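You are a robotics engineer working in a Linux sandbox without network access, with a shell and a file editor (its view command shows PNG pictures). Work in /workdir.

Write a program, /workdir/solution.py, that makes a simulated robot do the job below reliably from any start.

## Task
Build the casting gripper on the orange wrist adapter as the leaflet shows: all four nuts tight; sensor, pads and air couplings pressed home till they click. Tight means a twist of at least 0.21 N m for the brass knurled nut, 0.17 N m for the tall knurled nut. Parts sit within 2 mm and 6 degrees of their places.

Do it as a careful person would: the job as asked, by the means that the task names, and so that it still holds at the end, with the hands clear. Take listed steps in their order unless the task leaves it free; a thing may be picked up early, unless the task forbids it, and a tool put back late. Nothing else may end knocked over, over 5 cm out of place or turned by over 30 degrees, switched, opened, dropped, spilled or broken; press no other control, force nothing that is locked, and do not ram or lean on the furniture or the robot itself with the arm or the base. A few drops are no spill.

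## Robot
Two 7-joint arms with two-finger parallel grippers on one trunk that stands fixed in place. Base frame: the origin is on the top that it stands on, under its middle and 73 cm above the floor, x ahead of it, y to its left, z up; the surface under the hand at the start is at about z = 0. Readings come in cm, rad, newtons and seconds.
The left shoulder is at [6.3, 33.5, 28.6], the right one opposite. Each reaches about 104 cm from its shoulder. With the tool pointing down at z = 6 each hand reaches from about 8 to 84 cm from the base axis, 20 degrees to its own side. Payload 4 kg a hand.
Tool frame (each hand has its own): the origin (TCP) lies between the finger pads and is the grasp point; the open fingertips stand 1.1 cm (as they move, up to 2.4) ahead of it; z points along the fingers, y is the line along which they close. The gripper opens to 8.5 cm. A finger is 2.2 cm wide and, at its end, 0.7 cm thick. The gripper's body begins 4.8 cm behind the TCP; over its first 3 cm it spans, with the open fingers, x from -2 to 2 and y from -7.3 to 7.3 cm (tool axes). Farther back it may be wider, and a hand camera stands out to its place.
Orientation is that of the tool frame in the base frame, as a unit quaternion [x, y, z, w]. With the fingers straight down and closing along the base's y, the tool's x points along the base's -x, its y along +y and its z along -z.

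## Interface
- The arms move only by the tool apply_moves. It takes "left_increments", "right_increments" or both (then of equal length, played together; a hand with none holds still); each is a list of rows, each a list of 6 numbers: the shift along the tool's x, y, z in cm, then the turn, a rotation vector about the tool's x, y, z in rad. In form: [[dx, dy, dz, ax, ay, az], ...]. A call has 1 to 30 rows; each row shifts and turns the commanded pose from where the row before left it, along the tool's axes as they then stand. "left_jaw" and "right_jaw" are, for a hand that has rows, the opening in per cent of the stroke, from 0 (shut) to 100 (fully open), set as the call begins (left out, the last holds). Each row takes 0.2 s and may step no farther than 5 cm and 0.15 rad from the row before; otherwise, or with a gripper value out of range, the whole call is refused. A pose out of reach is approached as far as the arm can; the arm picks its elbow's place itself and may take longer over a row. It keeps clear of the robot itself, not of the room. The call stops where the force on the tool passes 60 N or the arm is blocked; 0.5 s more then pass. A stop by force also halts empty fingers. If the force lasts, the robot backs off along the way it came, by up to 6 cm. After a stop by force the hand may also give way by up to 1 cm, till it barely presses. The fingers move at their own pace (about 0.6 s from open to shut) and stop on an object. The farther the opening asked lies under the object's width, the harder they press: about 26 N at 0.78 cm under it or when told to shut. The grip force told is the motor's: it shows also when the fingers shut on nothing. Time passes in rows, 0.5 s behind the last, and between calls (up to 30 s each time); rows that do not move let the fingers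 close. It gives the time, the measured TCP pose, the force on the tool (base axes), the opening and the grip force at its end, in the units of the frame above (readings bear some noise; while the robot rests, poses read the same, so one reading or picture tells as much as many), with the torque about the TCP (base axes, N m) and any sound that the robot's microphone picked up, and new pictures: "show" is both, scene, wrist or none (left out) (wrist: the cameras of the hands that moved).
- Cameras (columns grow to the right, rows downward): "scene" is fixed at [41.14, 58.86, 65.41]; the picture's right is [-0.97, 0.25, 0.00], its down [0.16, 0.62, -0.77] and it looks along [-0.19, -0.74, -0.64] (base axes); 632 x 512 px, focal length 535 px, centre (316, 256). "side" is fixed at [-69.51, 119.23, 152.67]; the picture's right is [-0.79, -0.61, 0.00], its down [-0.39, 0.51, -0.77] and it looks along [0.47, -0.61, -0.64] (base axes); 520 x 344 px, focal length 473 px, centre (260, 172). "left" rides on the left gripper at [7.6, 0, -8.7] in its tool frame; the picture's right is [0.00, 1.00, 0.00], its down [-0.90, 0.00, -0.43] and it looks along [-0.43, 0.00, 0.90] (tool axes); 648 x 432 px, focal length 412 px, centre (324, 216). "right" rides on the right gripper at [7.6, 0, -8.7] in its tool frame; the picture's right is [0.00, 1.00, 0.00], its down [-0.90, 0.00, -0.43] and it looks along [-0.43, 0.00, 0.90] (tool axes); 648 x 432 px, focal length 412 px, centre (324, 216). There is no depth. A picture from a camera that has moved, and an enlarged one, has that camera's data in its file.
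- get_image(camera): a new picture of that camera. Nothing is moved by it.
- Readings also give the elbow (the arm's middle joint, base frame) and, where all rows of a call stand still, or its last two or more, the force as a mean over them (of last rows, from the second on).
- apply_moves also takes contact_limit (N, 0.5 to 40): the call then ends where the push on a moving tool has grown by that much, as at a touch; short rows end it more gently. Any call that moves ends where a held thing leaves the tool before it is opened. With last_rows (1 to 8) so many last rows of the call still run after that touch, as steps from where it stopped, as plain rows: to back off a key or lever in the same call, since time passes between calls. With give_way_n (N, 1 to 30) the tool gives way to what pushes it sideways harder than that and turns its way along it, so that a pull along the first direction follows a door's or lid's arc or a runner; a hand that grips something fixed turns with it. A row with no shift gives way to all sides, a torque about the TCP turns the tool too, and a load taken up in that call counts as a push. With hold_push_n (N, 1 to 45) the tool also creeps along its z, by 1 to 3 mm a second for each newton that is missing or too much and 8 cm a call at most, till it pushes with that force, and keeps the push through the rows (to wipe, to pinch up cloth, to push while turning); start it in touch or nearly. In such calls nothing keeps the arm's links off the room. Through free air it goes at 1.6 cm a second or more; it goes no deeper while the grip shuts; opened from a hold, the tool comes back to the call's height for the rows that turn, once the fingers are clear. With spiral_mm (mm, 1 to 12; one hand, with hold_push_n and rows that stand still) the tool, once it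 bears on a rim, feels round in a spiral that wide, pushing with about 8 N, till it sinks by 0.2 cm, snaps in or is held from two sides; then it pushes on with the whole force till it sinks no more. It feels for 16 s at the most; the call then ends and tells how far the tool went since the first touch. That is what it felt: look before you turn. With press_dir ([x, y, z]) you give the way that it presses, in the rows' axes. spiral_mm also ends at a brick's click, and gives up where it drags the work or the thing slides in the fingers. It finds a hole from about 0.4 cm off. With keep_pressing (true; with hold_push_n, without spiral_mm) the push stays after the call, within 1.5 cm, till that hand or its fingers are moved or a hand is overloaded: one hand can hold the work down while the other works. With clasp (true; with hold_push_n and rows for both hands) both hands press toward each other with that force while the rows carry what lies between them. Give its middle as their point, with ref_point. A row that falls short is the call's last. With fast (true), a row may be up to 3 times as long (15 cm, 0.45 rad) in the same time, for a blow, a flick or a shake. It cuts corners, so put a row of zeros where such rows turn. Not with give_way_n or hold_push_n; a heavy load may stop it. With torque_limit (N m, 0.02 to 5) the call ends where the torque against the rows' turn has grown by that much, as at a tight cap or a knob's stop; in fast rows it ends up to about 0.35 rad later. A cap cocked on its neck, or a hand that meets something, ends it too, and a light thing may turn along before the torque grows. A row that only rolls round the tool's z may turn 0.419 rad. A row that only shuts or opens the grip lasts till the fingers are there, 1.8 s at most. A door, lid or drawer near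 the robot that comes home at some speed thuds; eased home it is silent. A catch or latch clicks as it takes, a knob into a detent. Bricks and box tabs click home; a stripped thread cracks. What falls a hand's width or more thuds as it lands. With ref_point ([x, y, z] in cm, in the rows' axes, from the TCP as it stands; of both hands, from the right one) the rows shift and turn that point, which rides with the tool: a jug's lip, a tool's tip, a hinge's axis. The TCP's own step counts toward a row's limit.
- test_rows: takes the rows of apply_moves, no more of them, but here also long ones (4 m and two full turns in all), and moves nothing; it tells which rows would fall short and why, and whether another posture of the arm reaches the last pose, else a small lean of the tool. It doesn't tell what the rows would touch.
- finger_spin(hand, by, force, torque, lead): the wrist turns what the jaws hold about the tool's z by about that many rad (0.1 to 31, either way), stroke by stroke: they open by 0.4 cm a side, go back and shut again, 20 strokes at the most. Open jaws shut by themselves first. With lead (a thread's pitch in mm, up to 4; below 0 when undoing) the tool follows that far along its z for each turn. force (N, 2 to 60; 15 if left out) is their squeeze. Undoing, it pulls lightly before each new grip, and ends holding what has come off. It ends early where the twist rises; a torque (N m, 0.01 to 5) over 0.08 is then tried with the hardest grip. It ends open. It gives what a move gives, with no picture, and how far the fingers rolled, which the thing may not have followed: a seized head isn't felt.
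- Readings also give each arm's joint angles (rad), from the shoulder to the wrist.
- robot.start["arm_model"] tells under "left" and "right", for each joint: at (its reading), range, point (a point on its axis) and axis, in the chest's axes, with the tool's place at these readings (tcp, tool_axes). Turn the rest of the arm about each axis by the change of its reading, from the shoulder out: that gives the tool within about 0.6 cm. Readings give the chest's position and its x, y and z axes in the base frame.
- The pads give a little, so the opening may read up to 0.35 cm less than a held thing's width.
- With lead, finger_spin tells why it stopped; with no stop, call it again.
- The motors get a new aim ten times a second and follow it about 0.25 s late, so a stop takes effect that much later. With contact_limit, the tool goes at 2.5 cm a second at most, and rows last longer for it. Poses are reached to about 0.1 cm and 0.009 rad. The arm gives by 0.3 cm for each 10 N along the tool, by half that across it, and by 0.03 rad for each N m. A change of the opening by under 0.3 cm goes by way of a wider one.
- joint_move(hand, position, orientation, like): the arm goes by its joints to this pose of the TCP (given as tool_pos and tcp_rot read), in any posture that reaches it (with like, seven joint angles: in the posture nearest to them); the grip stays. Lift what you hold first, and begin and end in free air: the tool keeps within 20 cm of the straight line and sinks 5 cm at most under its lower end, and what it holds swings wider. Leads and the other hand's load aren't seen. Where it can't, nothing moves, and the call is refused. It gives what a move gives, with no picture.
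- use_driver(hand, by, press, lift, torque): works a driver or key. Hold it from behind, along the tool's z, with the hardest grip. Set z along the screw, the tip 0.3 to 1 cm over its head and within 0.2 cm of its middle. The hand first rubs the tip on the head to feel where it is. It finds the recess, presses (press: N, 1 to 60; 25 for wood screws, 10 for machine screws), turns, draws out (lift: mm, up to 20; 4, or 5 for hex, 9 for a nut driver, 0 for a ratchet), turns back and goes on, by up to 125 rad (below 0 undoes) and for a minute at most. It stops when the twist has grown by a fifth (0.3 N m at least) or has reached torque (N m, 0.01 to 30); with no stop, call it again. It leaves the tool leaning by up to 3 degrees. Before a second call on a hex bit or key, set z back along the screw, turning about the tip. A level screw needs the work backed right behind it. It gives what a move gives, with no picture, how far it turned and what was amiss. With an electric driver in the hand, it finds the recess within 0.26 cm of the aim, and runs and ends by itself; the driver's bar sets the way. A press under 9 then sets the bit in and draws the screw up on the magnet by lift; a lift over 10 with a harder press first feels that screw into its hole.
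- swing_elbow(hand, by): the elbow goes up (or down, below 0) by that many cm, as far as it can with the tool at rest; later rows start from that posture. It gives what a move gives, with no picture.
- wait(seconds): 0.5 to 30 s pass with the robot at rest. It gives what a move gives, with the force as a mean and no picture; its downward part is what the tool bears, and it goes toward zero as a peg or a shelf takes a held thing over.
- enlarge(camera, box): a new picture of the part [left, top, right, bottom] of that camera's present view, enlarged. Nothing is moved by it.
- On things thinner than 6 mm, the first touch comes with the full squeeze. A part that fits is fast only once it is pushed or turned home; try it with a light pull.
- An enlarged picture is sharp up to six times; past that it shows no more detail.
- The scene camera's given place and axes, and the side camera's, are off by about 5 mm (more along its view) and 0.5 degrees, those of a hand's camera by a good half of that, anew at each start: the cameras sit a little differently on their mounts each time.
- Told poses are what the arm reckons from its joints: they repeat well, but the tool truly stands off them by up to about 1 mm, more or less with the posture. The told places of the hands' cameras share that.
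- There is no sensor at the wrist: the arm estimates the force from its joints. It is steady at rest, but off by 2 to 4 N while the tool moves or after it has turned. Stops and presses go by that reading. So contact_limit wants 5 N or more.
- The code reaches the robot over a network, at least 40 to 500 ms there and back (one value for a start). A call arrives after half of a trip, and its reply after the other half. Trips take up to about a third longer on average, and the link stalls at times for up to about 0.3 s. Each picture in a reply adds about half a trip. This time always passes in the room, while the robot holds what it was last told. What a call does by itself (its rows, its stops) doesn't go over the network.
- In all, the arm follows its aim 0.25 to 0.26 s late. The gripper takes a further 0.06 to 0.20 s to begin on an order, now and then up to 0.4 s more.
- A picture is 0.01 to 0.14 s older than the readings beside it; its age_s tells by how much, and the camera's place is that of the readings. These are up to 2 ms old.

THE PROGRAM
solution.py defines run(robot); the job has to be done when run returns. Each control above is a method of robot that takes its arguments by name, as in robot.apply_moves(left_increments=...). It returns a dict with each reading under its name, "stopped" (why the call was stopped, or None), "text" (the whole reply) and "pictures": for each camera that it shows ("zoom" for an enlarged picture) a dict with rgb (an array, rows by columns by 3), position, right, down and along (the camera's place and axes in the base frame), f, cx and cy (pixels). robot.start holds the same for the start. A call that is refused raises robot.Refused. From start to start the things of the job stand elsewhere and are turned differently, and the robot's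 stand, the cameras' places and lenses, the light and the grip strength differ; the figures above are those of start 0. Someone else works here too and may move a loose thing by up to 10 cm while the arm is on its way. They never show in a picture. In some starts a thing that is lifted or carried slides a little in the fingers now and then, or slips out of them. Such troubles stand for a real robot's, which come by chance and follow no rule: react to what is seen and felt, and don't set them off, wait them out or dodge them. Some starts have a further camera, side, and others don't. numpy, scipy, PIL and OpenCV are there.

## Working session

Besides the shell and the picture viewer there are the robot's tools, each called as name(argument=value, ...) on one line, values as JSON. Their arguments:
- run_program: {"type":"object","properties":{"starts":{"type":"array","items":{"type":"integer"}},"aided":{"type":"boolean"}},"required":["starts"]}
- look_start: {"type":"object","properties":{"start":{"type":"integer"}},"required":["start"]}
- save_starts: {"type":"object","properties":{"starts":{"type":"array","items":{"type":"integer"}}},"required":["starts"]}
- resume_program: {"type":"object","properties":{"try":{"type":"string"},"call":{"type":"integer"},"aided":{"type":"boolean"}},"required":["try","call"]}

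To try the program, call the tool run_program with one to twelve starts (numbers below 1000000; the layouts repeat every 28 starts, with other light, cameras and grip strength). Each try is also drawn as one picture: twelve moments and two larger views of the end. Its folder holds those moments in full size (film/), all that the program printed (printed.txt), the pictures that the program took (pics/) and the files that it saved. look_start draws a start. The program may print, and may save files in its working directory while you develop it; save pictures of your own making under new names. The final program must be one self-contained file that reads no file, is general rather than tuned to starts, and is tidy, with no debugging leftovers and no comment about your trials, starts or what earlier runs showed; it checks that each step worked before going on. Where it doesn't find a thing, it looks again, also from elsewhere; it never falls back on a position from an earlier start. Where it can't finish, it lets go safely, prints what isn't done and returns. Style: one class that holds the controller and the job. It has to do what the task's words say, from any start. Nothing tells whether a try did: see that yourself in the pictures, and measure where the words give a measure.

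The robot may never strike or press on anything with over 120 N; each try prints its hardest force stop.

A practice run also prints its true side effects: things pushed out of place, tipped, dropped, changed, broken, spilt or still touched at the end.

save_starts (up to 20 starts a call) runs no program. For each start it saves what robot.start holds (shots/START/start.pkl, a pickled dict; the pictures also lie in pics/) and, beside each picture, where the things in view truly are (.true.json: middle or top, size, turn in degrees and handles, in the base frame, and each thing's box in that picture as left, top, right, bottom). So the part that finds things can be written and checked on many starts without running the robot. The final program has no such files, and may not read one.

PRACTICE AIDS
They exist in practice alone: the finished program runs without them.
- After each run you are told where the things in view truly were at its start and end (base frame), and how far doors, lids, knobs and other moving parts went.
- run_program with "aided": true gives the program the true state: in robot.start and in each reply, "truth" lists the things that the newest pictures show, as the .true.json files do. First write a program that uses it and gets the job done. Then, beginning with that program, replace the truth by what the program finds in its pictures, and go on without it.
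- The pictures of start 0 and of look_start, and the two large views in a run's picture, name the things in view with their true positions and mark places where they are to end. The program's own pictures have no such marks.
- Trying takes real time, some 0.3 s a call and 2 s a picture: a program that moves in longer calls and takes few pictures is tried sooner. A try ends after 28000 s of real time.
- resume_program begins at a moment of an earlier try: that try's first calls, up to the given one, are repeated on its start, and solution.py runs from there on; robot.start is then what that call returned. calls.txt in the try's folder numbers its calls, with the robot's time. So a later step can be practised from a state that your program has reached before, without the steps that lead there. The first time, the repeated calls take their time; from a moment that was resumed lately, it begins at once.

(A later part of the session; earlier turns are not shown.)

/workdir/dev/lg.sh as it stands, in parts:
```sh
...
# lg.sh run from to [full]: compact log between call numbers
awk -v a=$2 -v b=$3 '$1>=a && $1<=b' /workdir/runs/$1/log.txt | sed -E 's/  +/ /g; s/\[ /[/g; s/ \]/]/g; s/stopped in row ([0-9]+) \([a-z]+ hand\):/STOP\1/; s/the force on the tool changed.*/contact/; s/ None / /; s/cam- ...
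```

```bash
cd /workdir; for r in "121 146" "192 217" "344 359"; do set -- $r; awk -v a=$1 -v b=$2 '$1>=a && $1<=b' runs/020_start146/log.txt | grep "play\|in hand\|> enter" | sed -E 's/ +/ /g; s/\[ /[/g; s/.*play r [0-9]+ [^ ]+ //; s/ Tz.*w [0-9.]* q \[[^]]*\]//; s/at //; s/.contact_limit.: /cl/' | cut -c1-130; echo; done; grep -h -A7 "> insert .* step1:body" runs/01[4-7]*/log.txt runs/020_start149/log.txt | grep -c . ; for f in runs/01[5-7]*/log.txt runs/020_start149/log.txt; do echo $f $(awk '/> insert .* step1:body/{p=1} /< insert|! insert/{p=0} p&&/feel_for_seat (sank|caught|free)/{print $NF} p&&/contact_limit.: .(6|12|22|16)/{sub(/.*at \[/,""); sub(/\].*/,""); print $3}' $f | head -12); done
```

```text
{cl'6'} [35.87 -37.6 9.19] err [0.13 -0.01 0. ] [-2 4 1] F [1 -1 -6] STOP
{cl'12'} [35.87 -37.62 9.18] err [0.13 -0.03 0. ] [-2 4 1] F [0 0 -7] STOP
[35.9 -37.61 9.17] err [0.06 -0.02 0.29] [-4 8 -1] F [-3 -2 2] 
[35.9 -37.56 9.17] err [0.1 -0.07 0.29] [-8 6 0] F [-2 -4 2] 
[35.88 -37.54 9.18] err [0.22 -0.08 0.3 ] [-5 3 1] F [-1 -3 2] 
[35.85 -37.54 9.18] err [0.29 0.05 0.3 ] [-5 1 2] F [1 -3 2] 
[35.82 -37.58 9.18] err [0.18 0.19 0.3 ] [1 1 5] F [1 2 2] 
[35.9 -37.65 9.17] err [0.05 0.14 0.29] [1 6 1] F [-2 2 4] 
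[35.91 -37.66 9.17] err [-0.08 -0.07 0.29] [1 9 1] F [-3 -1 5] 
[35.9 -37.54 9.16] err [0.02 -0.18 0.28] [-6 8 -1] F [-1 -6 4] 
[35.84 -37.52 9.17] err [0.25 -0.19 0.29] [-8 1 2] F [2 -4 3] 
[35.74 -37.54 9.16] err [0.33 0.05 0.28] [-5 -5 1] F [4 -3 2] 
[35.76 -37.68 9.17] err [0.2 0.22 0.29] [4 1 2] F [2 2 3] 
[35.81 -37.68 9.15] err [-0.12 0.24 0.27] [4 9 4] F [-4 6 4] 
[35.91 -37.63 9.12] err [-0.23 -0.04 0.24] [-6 13 2] F [-6 -2 5] 
[35.9 -37.52 9.13] err [-0.05 -0.29 0.25] [-9 8 1] F [-2 -8 5] 
[35.81 -37.53 9.17] err [0.3 -0.33 0.29] [-9 -4 1] F [3 -9 3] 
[35.73 -37.53 9.14] err [0.47 0.06 0.26] [-8 -8 0] F [7 -1 2] 
[35.74 -37.68 9.14] err [0.25 0.35 0.26] [2 -1 -1] F [2 6 2] 
[35.85 -37.69 9.15] err [-0.15 0.36 0.27] [5 11 6] F [-6 8 3] 
[35.9 -37.65 9.14] err [-0.39 -0.06 0.26] [-6 19 2] F [-6 -2 5] 
[35.89 -37.52 9.14] err [-0.14 -0.42 0.26] [-9 13 0] F [-4 -9 5] 
[35.77 -37.51 9.16] err [0.33 -0.44 0.28] [-12 -7 1] F [5 -14 2] 
[35.74 -37.52 9.16] err [0.63 0.07 0.28] [-8 -11 -1] F [7 -3 -1] 
[35.78 -37.53 9.17] err [0.04 0.06 -0.01] [-1 2 2] F [-2 -2 -6] 
{cl'22'} [35.86 -37.56 9.18] err [0.12 0.03 0. ] [1 4 4] F [2 -1 -4] STOP

{cl'15'} [35.84 -37.91 10.96] err [0.04 -0.07 0.01] [3 -1 1] F [0 -1 -6] 
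{cl'15'} [35.8 -37.89 10.93] err [0.03 -0.13 -0. ] [6 1 -1] F [-1 1 -6] 
{cl'6'} [35.81 -37.87 9.22] err [0.04 -0.11 -0. ] [3 1 -1] F [0 -2 -6] STOP
{cl'12'} [35.79 -37.87 9.21] err [0.02 -0.11 0. ] [2 2 -1] F [-1 -1 -6] STOP
[35.84 -37.87 9.19] err [-0.03 -0.11 0.28] [-3 1 -3] F [-2 0 2] 
[35.85 -37.85 9.19] err [0.02 -0.19 0.28] [-3 1 -3] F [-2 -2 2] 
[35.83 -37.85 9.19] err [0.14 -0.22 0.28] [-3 -2 -4] F [-1 -3 1] 
[35.78 -37.85 9.19] err [0.19 -0.09 0.28] [-4 -6 1] F [2 -1 1] 
[35.76 -37.92 9.19] err [0.09 0.02 0.28] [2 -3 -1] F [2 1 2] 
[35.79 -37.94 9.17] err [-0.09 0.02 0.26] [0 4 -1] F [0 3 4] 
[35.84 -37.94 9.16] err [-0.18 -0.18 0.25] [-3 4 -4] F [-1 -2 3] 
[35.83 -37.83 9.17] err [-0.07 -0.3 0.26] [-7 2 -4] F [0 -4 4] 
[35.79 -37.83 9.17] err [0.17 -0.33 0.26] [-6 -5 -4] F [3 -4 1] 
[35.73 -37.83 9.17] err [0.29 -0.07 0.26] [-3 -8 0] F [7 -2 1] 
[35.74 -37.96 9.15] err [0.15 0.11 0.24] [1 -3 0] F [2 3 1] 
[35.78 -37.96 9.14] err [-0.17 0.13 0.23] [4 5 2] F [-3 5 4] 
[35.88 -37.96 9.13] err [-0.29 -0.2 0.22] [-3 9 -1] F [-4 -2 4] 
[35.86 -37.81 9.12] err [-0.12 -0.41 0.21] [-6 4 -1] F [-1 -6 2] 
[35.77 -37.83 9.13] err [0.23 -0.46 0.22] [-8 -8 0] F [6 -10 0] 
[35.72 -37.84 9.13] err [0.43 -0.08 0.22] [-4 -12 -1] F [8 1 0] 
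[35.74 -37.99 9.1 ] err [0.22 0.21 0.19] [6 -8 -1] F [3 7 3] 
[35.81 -37.98 9.04] err [-0.22 0.24 0.13] [10 8 2] F [-4 8 2] 
[35.91 -37.99 9.04] err [-0.41 -0.23 0.13] [6 12 -1] F [-5 -1 2] 
[35.86 -37.83 9.06] err [-0.19 -0.56 0.15] [-4 5 -4] F [-2 -6 2] 
[35.73 -37.81 9.08] err [0.26 -0.57 0.17] [-7 -6 -1] F [4 -9 -2] 
[35.7 -37.82 9.08] err [0.56 -0.06 0.17] [-3 -16 -1] F [10 0 -2] 

[9.91 -65.89 11.03] err [0.04 -0.03 0.01] [1 -2 0] F [0 1 -1] 
[9.92 -65.89 10.88] err [0.07 0.02 0.01] [4 0 0] F [1 1 -1] 
[9.99 -65.75 10.91] err [0.02 -0.03 0.04] [4 -2 0] F [0 1 1] 
{cl'9'} [9.93 -65.7 3.37] err [-0.04 0.02 -0. ] [4 0 0] F [0 -1 0] 
[9.96 -65.71 3.39] err [-0.01 0.01 0.02] [4 0 0] F [0 0 -1] 
{cl'20'} [9.97 -65.75 10.9 ] err [-0. -0.03 0.03] [4 0 0] F [1 -2 -4] 
[35.82 -37.91 15.25] err [-0.01 -0.02 0.11] [2 1 -3] F [1 0 -6] 
 352 730.6 in hand change [-0.02 0. 0. ] [0.44 -0.73 0.07] agree [38.5 55.5] est-true [0.01 0.08 -0.05] tilt 0.8 true 0 yaw 179.6 
 352 730.6 > enter right . [35.81 -37.93 5.16]/[0. -179.9]
{cl'15'} [35.82 -37.88 11.1 ] err [0.01 0.04 0.1 ] [1 -3 1] F [-1 -2 -8] 
{cl'15'} [35.77 -37.96 11.01] err [-0.02 -0.01 0.1 ] [2 -6 1] F [1 1 -4] 
{cl'6'} [35.78 -37.98 9.41] err [-0.01 -0.03 -0. ] [0 -1 1] F [-2 0 -5] STOP
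{cl'12'} [35.84 -37.94 8.63] err [0.05 0.01 0. ] [-1 -3 1] F [1 0 -6] STOP
[35.85 -37.95 8.64] err [0.06 0. 0.01] [-1 -3 1] F [0 0 0] 
[35.79 -37.95 16.19] err [0.03 0.06 0.06] [-2 -4 1] F [1 1 0] 

161
runs/015_start28/log.txt
runs/015_start30/log.txt 10.53 9.9
runs/015_start43/log.txt
runs/015_start44/log.txt
runs/016_start28/log.txt 9.83 8.57
runs/016_start30/log.txt 8.7
runs/016_start43/log.txt 9.22 9.22 0 9.2 8.64
runs/016_start44/log.txt 8.43
runs/017_start103/log.txt 10.61 9.2 0 8.6
runs/017_start107/log.txt
runs/017_start108/log.txt 8.59
runs/017_start109/log.txt 10.15 9.74 0 9.2 0 9.18
runs/017_start113/log.txt 10.2 8.95 0 8.94 9.12 9.13 0 9.09 9.24 9.22 0 9.21
runs/017_start87/log.txt
runs/017_start88/log.txt
runs/017_start98/log.txt 9.2 9.2 0 8.55
runs/020_start149/log.txt 10.24 10.23 0 8.13
```

```bash
cd /workdir; for f in 016_start43 017_start103 017_start98 020_start146; do echo $f; awk '/> insert .* step1:body/{p=1} /< insert|! insert/{if(p)print "--"; p=0} p&&/> enter/{sub(/.*> enter/,"");print} p&&/play/{sub(/.*at \[/,""); sub(/\].*/,""); printf "(%.2f %.2f %.2f)", $1,$2,$3}' runs/$f/log.txt | cut -c1-640 | sed -n '1,2p;7,14p' | sed -E 's/\(([0-9]+)\./(./g; s/ -?[0-9]+\.([0-9]+) / .\1 /g'; done; grep -h "seen-seat" runs/020_start146/log.txt | head -3
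```

```text
016_start43
(.73 .09 15.03) right . [ .84 -52.92   5.14]/[0. 0.]
(.76 .08 10.92)(.84 .00 11.01)(.87 .99 9.22)(.88 .00 9.22)(.91 .02 9.19)(.91 .01 9.19)(.90 .01 9.19)(.81 .00 9.20)(.81 .10 9.20)(.87 .11 9.19)(.91 .06 9.18)(.92 .98 9.19)(.86 .96 9.20)(.79 .02 9.19)(.80 .10 9.18)(.86 .14 9.18)(.96 .11 9.19)(.96 .96 9.18)(.86 .96 9.21)(.77 .99 9.21)(.80 .11 9.16)(.88 .14 9.18)(.96 .11 9.16)(.94 .96 9.19)(.88 .94 9.21)(.77 .98 9.19)(.81 .99 9.20)(.89 .97 9.20)--
017_start103
(.72 .70 15.10) right . [ .84 -48.02   5.15]/[   0.  -179.9]
(.74 .71 10.88)(.84 .59 10.98)(.84 .62 10.93)(.89 .55 10.99)(.90 .55 10.61)(.87 .55 9.20)(.90 .54 9.17)(.88 .54 9.18)(.87 .54 9.18)(.85 .55 9.18)(.84 .57 9.18)(.89 .56 9.18)(.92 .56 9.17)(.91 .55 9.17)(.85 .54 9.18)(.80 .57 9.18)(.76 .72 8.81)(.76 .70 8.91)(.76 .71 8.60)--
017_start98
(.77 .00 15.01) left . [ .71 -17.97   5.15]/[0. 0.]
(.65 .09 10.94)(.77 .02 10.97)(.72 .93 10.89)(.75 .06 10.87)(.73 .03 9.20)(.74 .03 9.20)(.78 .02 9.19)(.77 .02 9.19)(.73 .02 9.19)(.71 .02 9.19)(.71 .06 9.18)(.79 .07 9.15)(.81 .06 9.15)(.81 .02 9.17)(.69 .99 9.19)(.64 .01 9.10)(.69 .12 8.75)(.69 .09 8.77)(.71 .07 8.55)--
020_start146
(.93 .48 15.12) right . [ .82 -37.92   5.19]/[0.  0.1]
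(.90 .51 11.01)(.83 .59 10.96)(.87 .60 9.19)(.87 .62 9.18)(.90 .61 9.17)(.90 .56 9.17)(.88 .54 9.18)(.85 .54 9.18)(.82 .58 9.18)(.90 .65 9.17)(.91 .66 9.17)(.90 .54 9.16)(.84 .52 9.17)(.74 .54 9.16)(.76 .68 9.17)(.81 .68 9.15)(.91 .63 9.12)(.90 .52 9.13)(.81 .53 9.17)(.73 .53 9.14)(.74 .68 9.14)(.85 .69 9.15)(.90 .65 9.14)(.89 .52 9.14)(.77 .51 9.16)(.74 .52 9.16)(.78 .53 9.17)(.86 .56 9.18)--
(.85 .89 15.19) right . [ .81 -37.92   5.17]/[0. 0.]
(.83 .88 11.00)(.83 .90 9.13)(.85 .90 9.13)(.86 .90 9.11)(.86 .90 9.11)(.85 .90 9.11)(.83 .90 9.11)(.83 .92 9.10)(.86 .94 9.09)(.88 .93 9.09)(.87 .89 9.11)(.83 .88 9.11)(.72 .94 9.11)(.73 .03 9.07)(.83 .04 9.08)(.89 .03 9.08)(.87 .89 9.11)(.83 .88 9.11)(.75 .93 9.10)(.73 .04 9.07)(.84 .05 9.07)(.91 .04 9.08)(.89 .89 9.10)(.80 .90 9.10)(.71 .90 9.10)(.75 .92 9.10)(.84 .95 9.06)--
(.82 .91 15.25) right . [ .81 -37.93   5.16]/[   0.  -179.9]
(.82 .88 11.10)(.77 .96 11.01)(.78 .98 9.41)(.84 .94 8.63)--
 110  232.2    seen-seat True est-true [0.03 0.11 0.02] tilt 0.0 true 0 yaw 30.0 true 154.0 [0. 0. 0.]
 155  310.5    seen-seat False
 226  506.6    seen-seat False est-true [-0.01  0.14 -0.01] tilt 0.7 true 2 yaw 0.1 true 90.0 [-0.04 -0.04  0.5 ]
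```

```bash
cd /workdir; ls; ls dev; wc -l dev/p*.py
```

```text
__pycache__
dev
dev_bak_0645
pics
runs
shots
solution.py
start0
tools_truth.py
_all.py
base.py
build.sh
c1.py
data.py
devlib.py
e1.py
e5.py
ed.py
explore.py
fake.py
furn.pkl
id.pkl
id_old.pkl
kin.py
lg.sh
m1.pkl
m1.py
m2.pkl
m2.py
m3.py
m4.py
mk.sh
p0_head.py
p1_shapes.py
p2_parts.py
p3_vision.py
p4_space.py
p5_find.py
p5b_identify.py
p5c_grasp.py
p6_motion.py
p7_survey.py
p8_plan.py
p9_job.py
rl.py
sheet.py
t1.py
t_body.py
t_cal.py
t_drift.py
t_dry.py
t_hold.py
t_hold2.py
t_id.py
t_lying.py
t_plan.py
t_seat.py
t_top.py
v_id.py
w1.py
x_ring.py
   193 dev/p0_head.py
   158 dev/p1_shapes.py
    83 dev/p2_parts.py
   175 dev/p3_vision.py
   133 dev/p4_space.py
   153 dev/p5_find.py
   198 dev/p5b_identify.py
   143 dev/p5c_grasp.py
   280 dev/p6_motion.py
   168 dev/p7_survey.py
   160 dev/p8_plan.py
   409 dev/p9_job.py
  2253 total
```

```bash
cd /workdir; cat dev/p9_job.py
```

```text
    # ------------------------------------------------------------ taking a part and putting it down

    def settle(self, hand, goal, near, true, opening=None):
        """Brings the tool within near cm and true rad of a goal, aiming past it by what the arm falls short."""
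        aim = goal
        for _ in range(4):
            if self.move(hand, aim, opening, step=0.5, contact_limit=15):
                raise RuntimeError(f"the {hand} hand met something over the gripper")
            distance, twist = apart(self.tool(hand), goal)
            if distance < near and twist < true:
                break
            aim = goal @ inverse(self.tool(hand)) @ aim

    def take(self, plan):
        """Looks at a part from close by, grips it and lifts it out from among the other things."""
        hand, part, grip, things = plan.hand, plan.part, plan.grip, self.things(without=plan.part)
        self.travel(hand, standoff(part.frame @ grip.tool), grip.opening)
        self.confirm(part, self.look(hand, middle_of(part), part.shape.radius + 3))
        if not any(self.takes(hand, part, [grip], things)):
            raise RuntimeError(f"the {part.kind} needs another grip")
        goal = part.frame @ grip.tool
        self.move(hand, standoff(goal))
        self.move(hand, goal, contact_limit=9)
        if apart(self.tool(hand), goal)[0] > 0.45:
            raise RuntimeError(f"the {hand} hand met something on its way to the {part.kind}")
        self.play(hand, [self.aim(hand)], 0)
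        if not -0.45 < self.width(hand) - grip.width < 0.3:
            self.play(hand, [self.aim(hand)], grip.opening)
            self.lose(part)
            raise RuntimeError(f"the {hand} hand did not get hold of the {part.kind}")
        miss = inverse(goal) @ self.tool(hand)
        part.in_hand = inverse(grip.tool @ pose(miss[:3, 3] * [1, 0, 1], turn(turn_vector(miss[:3, :3]) * EY)))
        part.grip, self.held[hand] = grip, part
        self.loose = [t for t in self.loose if t is not part]
        if self.play(hand, through([self.aim(hand)] + way_out(part, grip, things), step=1.0), contact_limit=20):
            raise RuntimeError(f"the {part.kind} caught on something")

    def measure_hold(self, hand, view):
        """Learns from a view how the part sits in the fingers; tells whether it has slid."""
        part = self.held[hand]
        before = view.tool @ part.in_hand
        frame, shown = held_pose(part.shape, before, view)
        if shown < 0.33:
            raise RuntimeError(f"the {part.kind} does not sit in the fingers as it should")
        part.in_hand = inverse(view.tool) @ frame
        distance, twist = apart(before, frame)
        return distance > 0.6 or twist > 0.12

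    def height(self, hand, place):
        """How high the held part is over a place."""
        return (self.tool(hand) @ self.held[hand].in_hand)[2, 3] - place[2, 3]

    def lower(self, hand, by, step, force):
        """Lowers the hand in short steps, till it pushes with a force at the most."""
        return self.move(hand, shifted(self.aim(hand), -by * EZ), step=step, contact_limit=force)

    def release(self, hand, opening):
        self.held[hand] = None
        self.play(hand, [self.aim(hand)], opening)

    def withdraw(self, hand):
        self.move(hand, standoff(self.aim(hand)), step=2.5)

    def put_down(self, hand, place, measure=True):
        """Leaves the held part on the table, in about this pose; one that has swung far in the fingers must be looked for."""
        part = self.held[hand]
        planned = place @ inverse(part.in_hand)
        self.travel(hand, shifted(planned, STANDOFF * EZ))
        if measure:
            self.measure_hold(hand, self.look(hand))
        goal = place @ inverse(part.in_hand)
        swung = apart(goal, planned)[1] > 0.3 or self.room_at(hand, [shifted(goal, 1.5 * EZ)], part.grip.width, self.things())[0][0] < 0
        if swung:
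            goal, part.in_hand = planned, inverse(planned) @ place
        self.move(hand, raised(shifted(goal, 0.8 * EZ), goal[2, 3] + 0.4 - lowest(hands_at([goal], part.grip.width))[0]),
                  step=0.5, contact_limit=12)
        for _ in range(2):
            if self.height(hand, place) > 0.25:
                self.lower(hand, self.height(hand, place) + 0.35, 0.12, 5)
        part.frame, part.views = rocked_upright(part.shape, place), []
        self.release(hand, part.grip.width + 1.4)
        self.loose.append(part)
        if swung:
            self.lose(part)
        self.withdraw(hand)

    def put_aside(self, hand):
        """Leaves the held part in a free place, standing as well as the grip allows."""
        part, grip = self.held[hand], self.held[hand].grip
        rest = getattr(grip, "rest", pose())
        grip = Record(tool=inverse(part.in_hand), opening=grip.width + 1.4, rest=rest)
        place = next(self.free_places(hand, part, grip, self.things()), None)
        if place is None:
            raise RuntimeError(f"there is no place for the {part.kind}")
        self.put_down(hand, place, measure=False)

    def drag(self, plan):
        """Bears lightly on a part with the shut fingertips and drags it; where it ends is left to be seen."""
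        hand, part = plan.hand, plan.part
        tools = [shifted(frame, -0.4 * EZ) @ plan.grip.tool for frame in (part.frame, plan.place)]
        self.travel(hand, standoff(tools[0]), 0)
        self.lose(part)
        if not self.move(hand, backed(tools[0], 1.5), contact_limit=9):
            self.play(hand, through([self.aim(hand)] + tools, step=0.3), contact_limit=22)
        self.withdraw(hand)

    def shift_part(self, plan):
        if plan.grip.width:
            self.take(plan)
            self.put_down(plan.hand, plan.place)
        else:
            self.drag(plan)

    # ------------------------------------------------------------ fitting a part

    def seen_motion(self, view, step, screens):
        """The motion from where the step's seat is thought to be to where a view shows it."""
        motion = best_motion(self.fitted, [view], (0.5, 0.4, 0.3, 0.2, 0.15, 0.1, 0.07), (0.15, 0.15, 0.05, 0.002, 0.002, 0.005), screens)
        if step.host is None:
            return motion
        host = self.steps[step.host].part
        others = [thing(t.shape, motion @ t.frame) for t in self.fitted if t is not host]
        return best_motion([thing(host.shape, motion @ host.frame)], [view], (0.12, 0.08, 0.06),
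                           (0.05, 0.05, 0.02, 0.002, 0.002, 0.01), screens + others) @ motion

    def feel_for_seat(self, hand):
        """Bears lightly on the held part and leads it round in a spiral; tells whether it sank, is caught or slides freely."""
        middle, passed = shifted(self.aim(hand), -0.3 * EZ), [self.tool(hand)[:3, 3]]
        for k in range(22):
            self.move(hand, shifted(middle, (0.1 + 0.025 * k) * heading(k * np.pi / 3)), step=0.15)
            passed.append(self.tool(hand)[:3, 3])
            if passed[-1][2] < passed[0][2] - 0.2:
                self.move(hand, pose([*passed[-1][:2], middle[2, 3]], middle[:3, :3]))
                return "sank"
        self.move(hand, shifted(middle, 0.3 * EZ))
        return "caught" if np.ptp(passed, axis=0)[:2].max() < 0.62 else "free"

    def work_in(self, hand, kind, seat):
        """Bears lightly on the ring and leads it round in a small spiral, in which it slips into its snug recess."""
        middle = shifted(self.aim(hand), (kind.rim - 0.3 - self.height(hand, seat)) * EZ)
        self.move(hand, middle, step=0.15)
        self.play(hand, [shifted(middle, min(0.08 + 0.025 * k, 0.45) * heading(k * np.pi / 3)) for k in range(24)] + [middle])
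        self.lower(hand, self.height(hand, seat) + 0.2, 0.1, 7)
        return self.height(hand, seat) < kind.rim - 0.14

    def enter(self, hand, kind, seat):
        """Lowers the held part into its seat, as far as it goes without force; tells whether it got there."""
        goal = shifted(seat, (kind.rim + 0.4) * EZ) @ inverse(self.held[hand].in_hand)
        self.settle(hand, goal, 0.07, 0.004 if self.held[hand].kind == "body" else 0.012)
        if self.held[hand].kind == "ring":
            return self.work_in(hand, kind, seat)
        for attempt, force in enumerate((6, 12, 12, 12, 16)):
            felt = attempt > 1 and self.feel_for_seat(hand)
            if felt == "free":
                return False
            self.lower(hand, self.height(hand, seat) - kind.entered + 0.35, 0.2, 22 if felt == "caught" else force)
            height = self.height(hand, seat)
            if felt == "caught" or height < kind.entered + 0.3:
                return height < kind.rim - 0.15
        return False

    def insert(self, hand, step):
        """Brings the held part over its seat, aims by a view of both and enters it; returns the seat as seen."""
        part, kind = self.held[hand], KINDS[step.kind]
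        for _ in range(5):
            (cost,), (seat,) = self.seat_choices(hand, step, [shifted(inverse(part.in_hand), 0.3 * EZ)], self.things())
            if cost == np.inf:
                break
            self.travel(hand, shifted(seat, (kind.rim + HOVER) * EZ) @ inverse(part.in_hand))
            view = self.look(hand)
            if self.measure_hold(hand, view):
                continue
            seat = self.seen_motion(view, step, [thing(part.shape, view.tool @ part.in_hand)]) @ seat
            if self.enter(hand, kind, seat):
                return seat
            self.move(hand, raised(self.aim(hand), view.tool[2, 3]), step=0.5)
        raise RuntimeError(f"the {step.kind} does not go into its seat")

    def press_home(self, hand, step, seat):
        """Presses a part in with the shut fingertips; tells whether it clicked or, having no catch, is felt to be down."""
        kind, home = KINDS[step.kind], "snap" in self.sounds
        down = seat[:3, 3] + (SHAPES[step.kind].high[2] + fingertip(0)) * EZ
        over = pose(down + (kind.entered + 0.8) * EZ, axes_from(-EZ, self.aim(hand)[:3, 0]))
        for force in (28, 38) if kind.clicks else (12, 20):
            if not home:
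                self.move(hand, raised(self.aim(hand), over[2, 3]), step=1.5)
                self.settle(hand, over, 0.1, 0.02, opening=0)
                self.lower(hand, 3, 0.2, force)
                home = "snap" in self.sounds if kind.clicks else abs(self.tool(hand)[2, 3] - down[2]) < 0.3
        return home

    def roll_room(self, hand, axis, opening):
        """The rolls about its axis that the tool can take from this pose, in steps, in the way that tightens."""
        arm, ends = self.arms[hand], []
        for sign in (-1, 1):
            tools = np.array([axis @ pose(axes=turn(sign * ROLL_STEP * k * EZ)) for k in range(1, 27)])
            joints = follow(arm, self.joints(hand), tools)[0][1:]
            free = (joint_room(arm, joints) > 0.12) & (sag(arm, joints) < 2.5 * MOST_SAG)
            free &= self.clearance(hand, tools, joints, opening, self.things()) > 0.05
            other = self.arm_balls(OTHER[hand], self.joints(OTHER[hand]))[0]
            free &= gap_to_balls(self.arm_balls(hand, joints), other) > 2 * SELF_GAP
            ends.append(sign * np.argmin(np.append(free, False)))
        return max(ends[0], ends[1] - 26), ends[1]

    def nut_grip(self, hand, step, seat):
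        """The pose of the tool on the knurl of a nut, upright and turned as it is now."""
        kind = KINDS[step.kind]
        return pose(seat[:3, 3] + (kind.tip + 0.15 + fingertip(kind.width)) * EZ, axes_from(-EZ, self.aim(hand)[:3, 0]))

    def run_down(self, hand, step, seat):
        """Turns a nut that stands on its stud most of the way down, in long strokes with a light grip."""
        kind, axis = KINDS[step.kind], self.nut_grip(hand, step, seat)
        loose, light = kind.width + 0.7, kind.width - 0.55
        self.move(hand, axis, step=1.0)
        first, last = self.roll_room(hand, axis, loose)
        rolled = [axis @ pose(axes=turn(ROLL_STEP * k * EZ)) for k in range(first, last + 1)]
        at, left, stops = -first, FREE_RUN, 0
        while left > 0 and stops < 3 and len(rolled) > 6:
            stroke = rolled[at:][:int(left / ROLL_STEP) + 2]
            stops += bool(self.play(hand, stroke[:1] * 2 + [shifted(tool, -0.1 * EZ) for tool in stroke], light, torque_limit=0.65))
            if self.width(hand) < light + 0.1:
                raise RuntimeError(f"the {step.kind} does not stand on its stud")
            end = min(range(at, at + len(stroke)), key=lambda k: (apart(rolled[k], self.tool(hand))[1]))
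            left -= ROLL_STEP * (end - at)
            at = 0 if left > 0 else min(end, len(rolled) // 2)
            self.play(hand, [self.aim(hand)] * 2 + rolled[at:end + 1][::-1], loose)

    def tighten(self, hand, step, seat):
        """Turns a nut till its twist has risen well past what counts as tight; tells whether it has."""
        kind = KINDS[step.kind]
        for margin in (1.7, 1.7, 1.4, 1.25):
            self.move(hand, self.nut_grip(hand, step, seat), kind.width + 0.7, step=1.0)
            stopped = self.call("finger_spin", hand=hand, by=16, force=15, torque=margin * kind.twist, lead=10 * THREAD_PITCH)["stopped"]
            self.aims[hand], self.openings[hand] = self.told(hand), self.width(hand)
            if "twist" in str(stopped) or "nothing" in str(stopped):
                return "twist" in stopped
        return False

    def seen_in_seat(self, hand, step, seat):
        """The seat itself if views show a step's part in it; else the pose near it in which they show the part, or None."""
        shape, kind, views = SHAPES[step.kind], KINDS[step.kind], []
        for view in self.seat_views(hand, thing(shape, seat)):
            view.camera = inverse(self.seen_motion(view, step, [thing(shape, seat)])) @ view.camera
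            views.append(view)
            frames = [fit(shape, shifted(seat, up * EZ), views, (0.2, 0.15, 0.1, 0.08, 0.06), (0.08, 0.08, 0.1, 0.01, 0.01, 0.02), self.fitted)
                      for up in (0, 0.3, 0.6, kind.rim)]
            scores = [agreement(shape, frame, views, 0.07, self.fitted) for frame in frames]
            best = np.argmax(np.dot(scores, (1, -0.3)))
            distance, twist = apart(frames[best], seat)
            shown = np.divide(*scores[best]) > 0.33 - 0.05 * len(views)
            if shown and distance < 0.22 and twist < 0.08:
                return seat
        return frames[best] if shown else None

    def seat_views(self, hand, part):
        """Views of a part on the gripper: from where the hand is, then from low down on further sides."""
        views = [self.look(hand)]
        yield views[0]
        for _ in range(2):
            view = self.close_view(middle_of(part), part.shape.radius + 3, views, slope=0.5)
            if view:
                views.append(view)
                yield view

    def make_fast(self, hand, step, seat):
        """Tightens a part or presses it home and backs off; tells whether it was felt to be fast, or None if it needs neither."""
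        kind = KINDS[step.kind]
        means = self.tighten if kind.twist else self.press_home if kind.clicks or step.kind == "ring" else None
        fast = means and means(hand, step, seat)
        self.withdraw(hand)
        return fast

    def true_seat(self, step, frame):
        """The pose in a step's seat that is turned most like this one."""
        return min(self.seat(step) @ symmetries(step.kind), key=lambda seat: apart(seat, frame)[1])

    def finish(self, hand, step, part):
        """Makes a loose part fast in the seat in which it stands, and checks by eye that it is in its place."""
        kind, true_seat = KINDS[step.kind], self.true_seat(step, part.frame)
        seat = pose([*part.frame[:2, 3], true_seat[2, 3]], true_seat[:3, :3])
        try:
            if kind.twist:
                self.run_down(hand, step, seat)
            fast, over = self.make_fast(hand, step, seat), self.aim(hand)
            seen = self.seen_in_seat(hand, step, true_seat)
            if fast is not None and seen is not None and seen is not true_seat:
                self.travel(hand, over, kind.width + 0.8)
                fast = self.make_fast(hand, step, seat)
                seen = self.seen_in_seat(hand, step, true_seat)
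        except RuntimeError:
            self.lose(part)
            raise
        if fast or (seen is true_seat and (fast is None or kind.clicks)):
            self.loose = [t for t in self.loose if t is not part]
            step.part, part.frame = part, true_seat
            self.fitted.append(part)
            return
        if seen is None:
            self.lose(part)
        else:
            part.frame, part.views = seen, []
        raise RuntimeError(f"the {step.kind} is not fast in its place")

    def fit_part(self, hand, step):
        """Seats the held part and lets go of it."""
        part, kind, self.sounds, step.resumed = self.held[hand], KINDS[step.kind], "", 0
        seat = self.insert(hand, step)
        if kind.clicks:
            self.lower(hand, 1.6, 0.2, 22)
        part.frame = pose([*(self.tool(hand) @ part.in_hand)[:2, 3], seat[2, 3]], seat[:3, :3])
        self.release(hand, kind.width + 0.8)
        self.loose.append(part)
        self.finish(hand, step, part)

    def stands_in_seat(self, step, part):
        """Whether a loose part is worth finishing where it is; one that is screwed or clicked down always is."""
        kind, seat = KINDS[step.kind], self.true_seat(step, part.frame)
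        (x, y, z), twist = part.frame[:3, 3] - seat[:3, 3], apart(part.frame, seat)[1]
        caught = (kind.twist or kind.clicks) and z < 0.25
        return part.kind == step.kind and np.hypot(x, y) < 0.35 and twist < 0.25 and z < kind.entered + 0.3 and (caught or not step.resumed)

    def resume(self, step, part):
        """Goes on with a part that was left standing in its seat."""
        kind, tool, self.sounds = KINDS[step.kind], fitting_grips(step.kind)[0].plain, ""
        choices = [(*self.seat_choices(hand, step, [tool], self.things(without=part)), hand) for hand in HANDS]
        _, (seat,), hand = min(choices, key=lambda choice: choice[0])
        step.resumed += 1
        self.travel(hand, shifted(seat, (kind.rim + HOVER) * EZ) @ tool, kind.width + 0.8)
        self.finish(hand, step, part)

    # ------------------------------------------------------------ the job

    def recover(self):
        """Backs both hands out of whatever they are near, and sets down what they hold."""
        for hand in HANDS:
            if gap_to_things(hands_at([self.tool(hand)], self.width(hand)), self.surroundings())[0] < 0.5:
                self.move(hand, shifted(self.aim(hand), STANDOFF * EZ) if self.held[hand] else standoff(self.aim(hand)), step=1.5)
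            if self.held[hand]:
                self.put_aside(hand)

    def persist(self, piece_of_work, *arguments):
        """Repeats a piece of work till it tells that it is done, recovering from what goes wrong."""
        troubles, self.dead_ends = [], {hand: [] for hand in HANDS}
        for _ in range(ROUNDS):
            try:
                if troubles:
                    self.recover()
                if piece_of_work(*arguments):
                    return
            except RuntimeError as trouble:
                troubles.append(str(trouble))
                print(f"Setback: {trouble}.")
                if troubles.count(str(trouble)) > 4 and "slipped" not in str(trouble):
                    break
        raise RuntimeError("the setbacks do not end")

    def clear_adapter(self):
        """Moves one of the parts that the growing gripper would hem in; tells whether none is left."""
        self.find_lost()
        plan = next(filter(None, map(self.early_plan, self.loose)), None)
        if plan:
            self.shift_part(plan)
        return not plan

    def advance(self, step):
        """Does the next thing toward a step; tells whether the step is done."""
        self.find_lost()
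        if not any(part.kind == step.kind for part in self.loose):
            self.search(step.kind)
        if not any(part.kind == step.kind for part in self.loose):
            raise RuntimeError(f"the {step.kind} is nowhere to be seen")
        for part in self.loose:
            if self.stands_in_seat(step, part):
                self.resume(step, part)
                return True
        plan = self.plan_for(step)
        if plan.place is not None:
            self.shift_part(plan)
            return False
        self.take(plan)
        self.fit_part(plan.hand, step)
        return True

    def stand_clear(self):
        """Leaves both hands empty and well away from the gripper."""
        self.recover()
        for hand in HANDS * bool(self.adapter):
            self.make_way(hand, np.array([[*middle_of(self.adapter), 15]]))
        return True

    def build(self):
        try:
            self.survey()
            self.persist(self.clear_adapter)
            for step in self.steps:
                self.persist(self.advance, step)
        except RuntimeError as trouble:
            print(f"Giving up: {trouble}.")
        try:
            self.persist(self.stand_clear)
        except RuntimeError:
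            print("The hands could not be taken clear.")
        undone = [step.kind for step in self.steps if not step.part]
        print("Not fitted: " + ", ".join(undone) + "." if undone else "The gripper is built.")


def run(robot):
    CastingGripperJob(robot).build()
```

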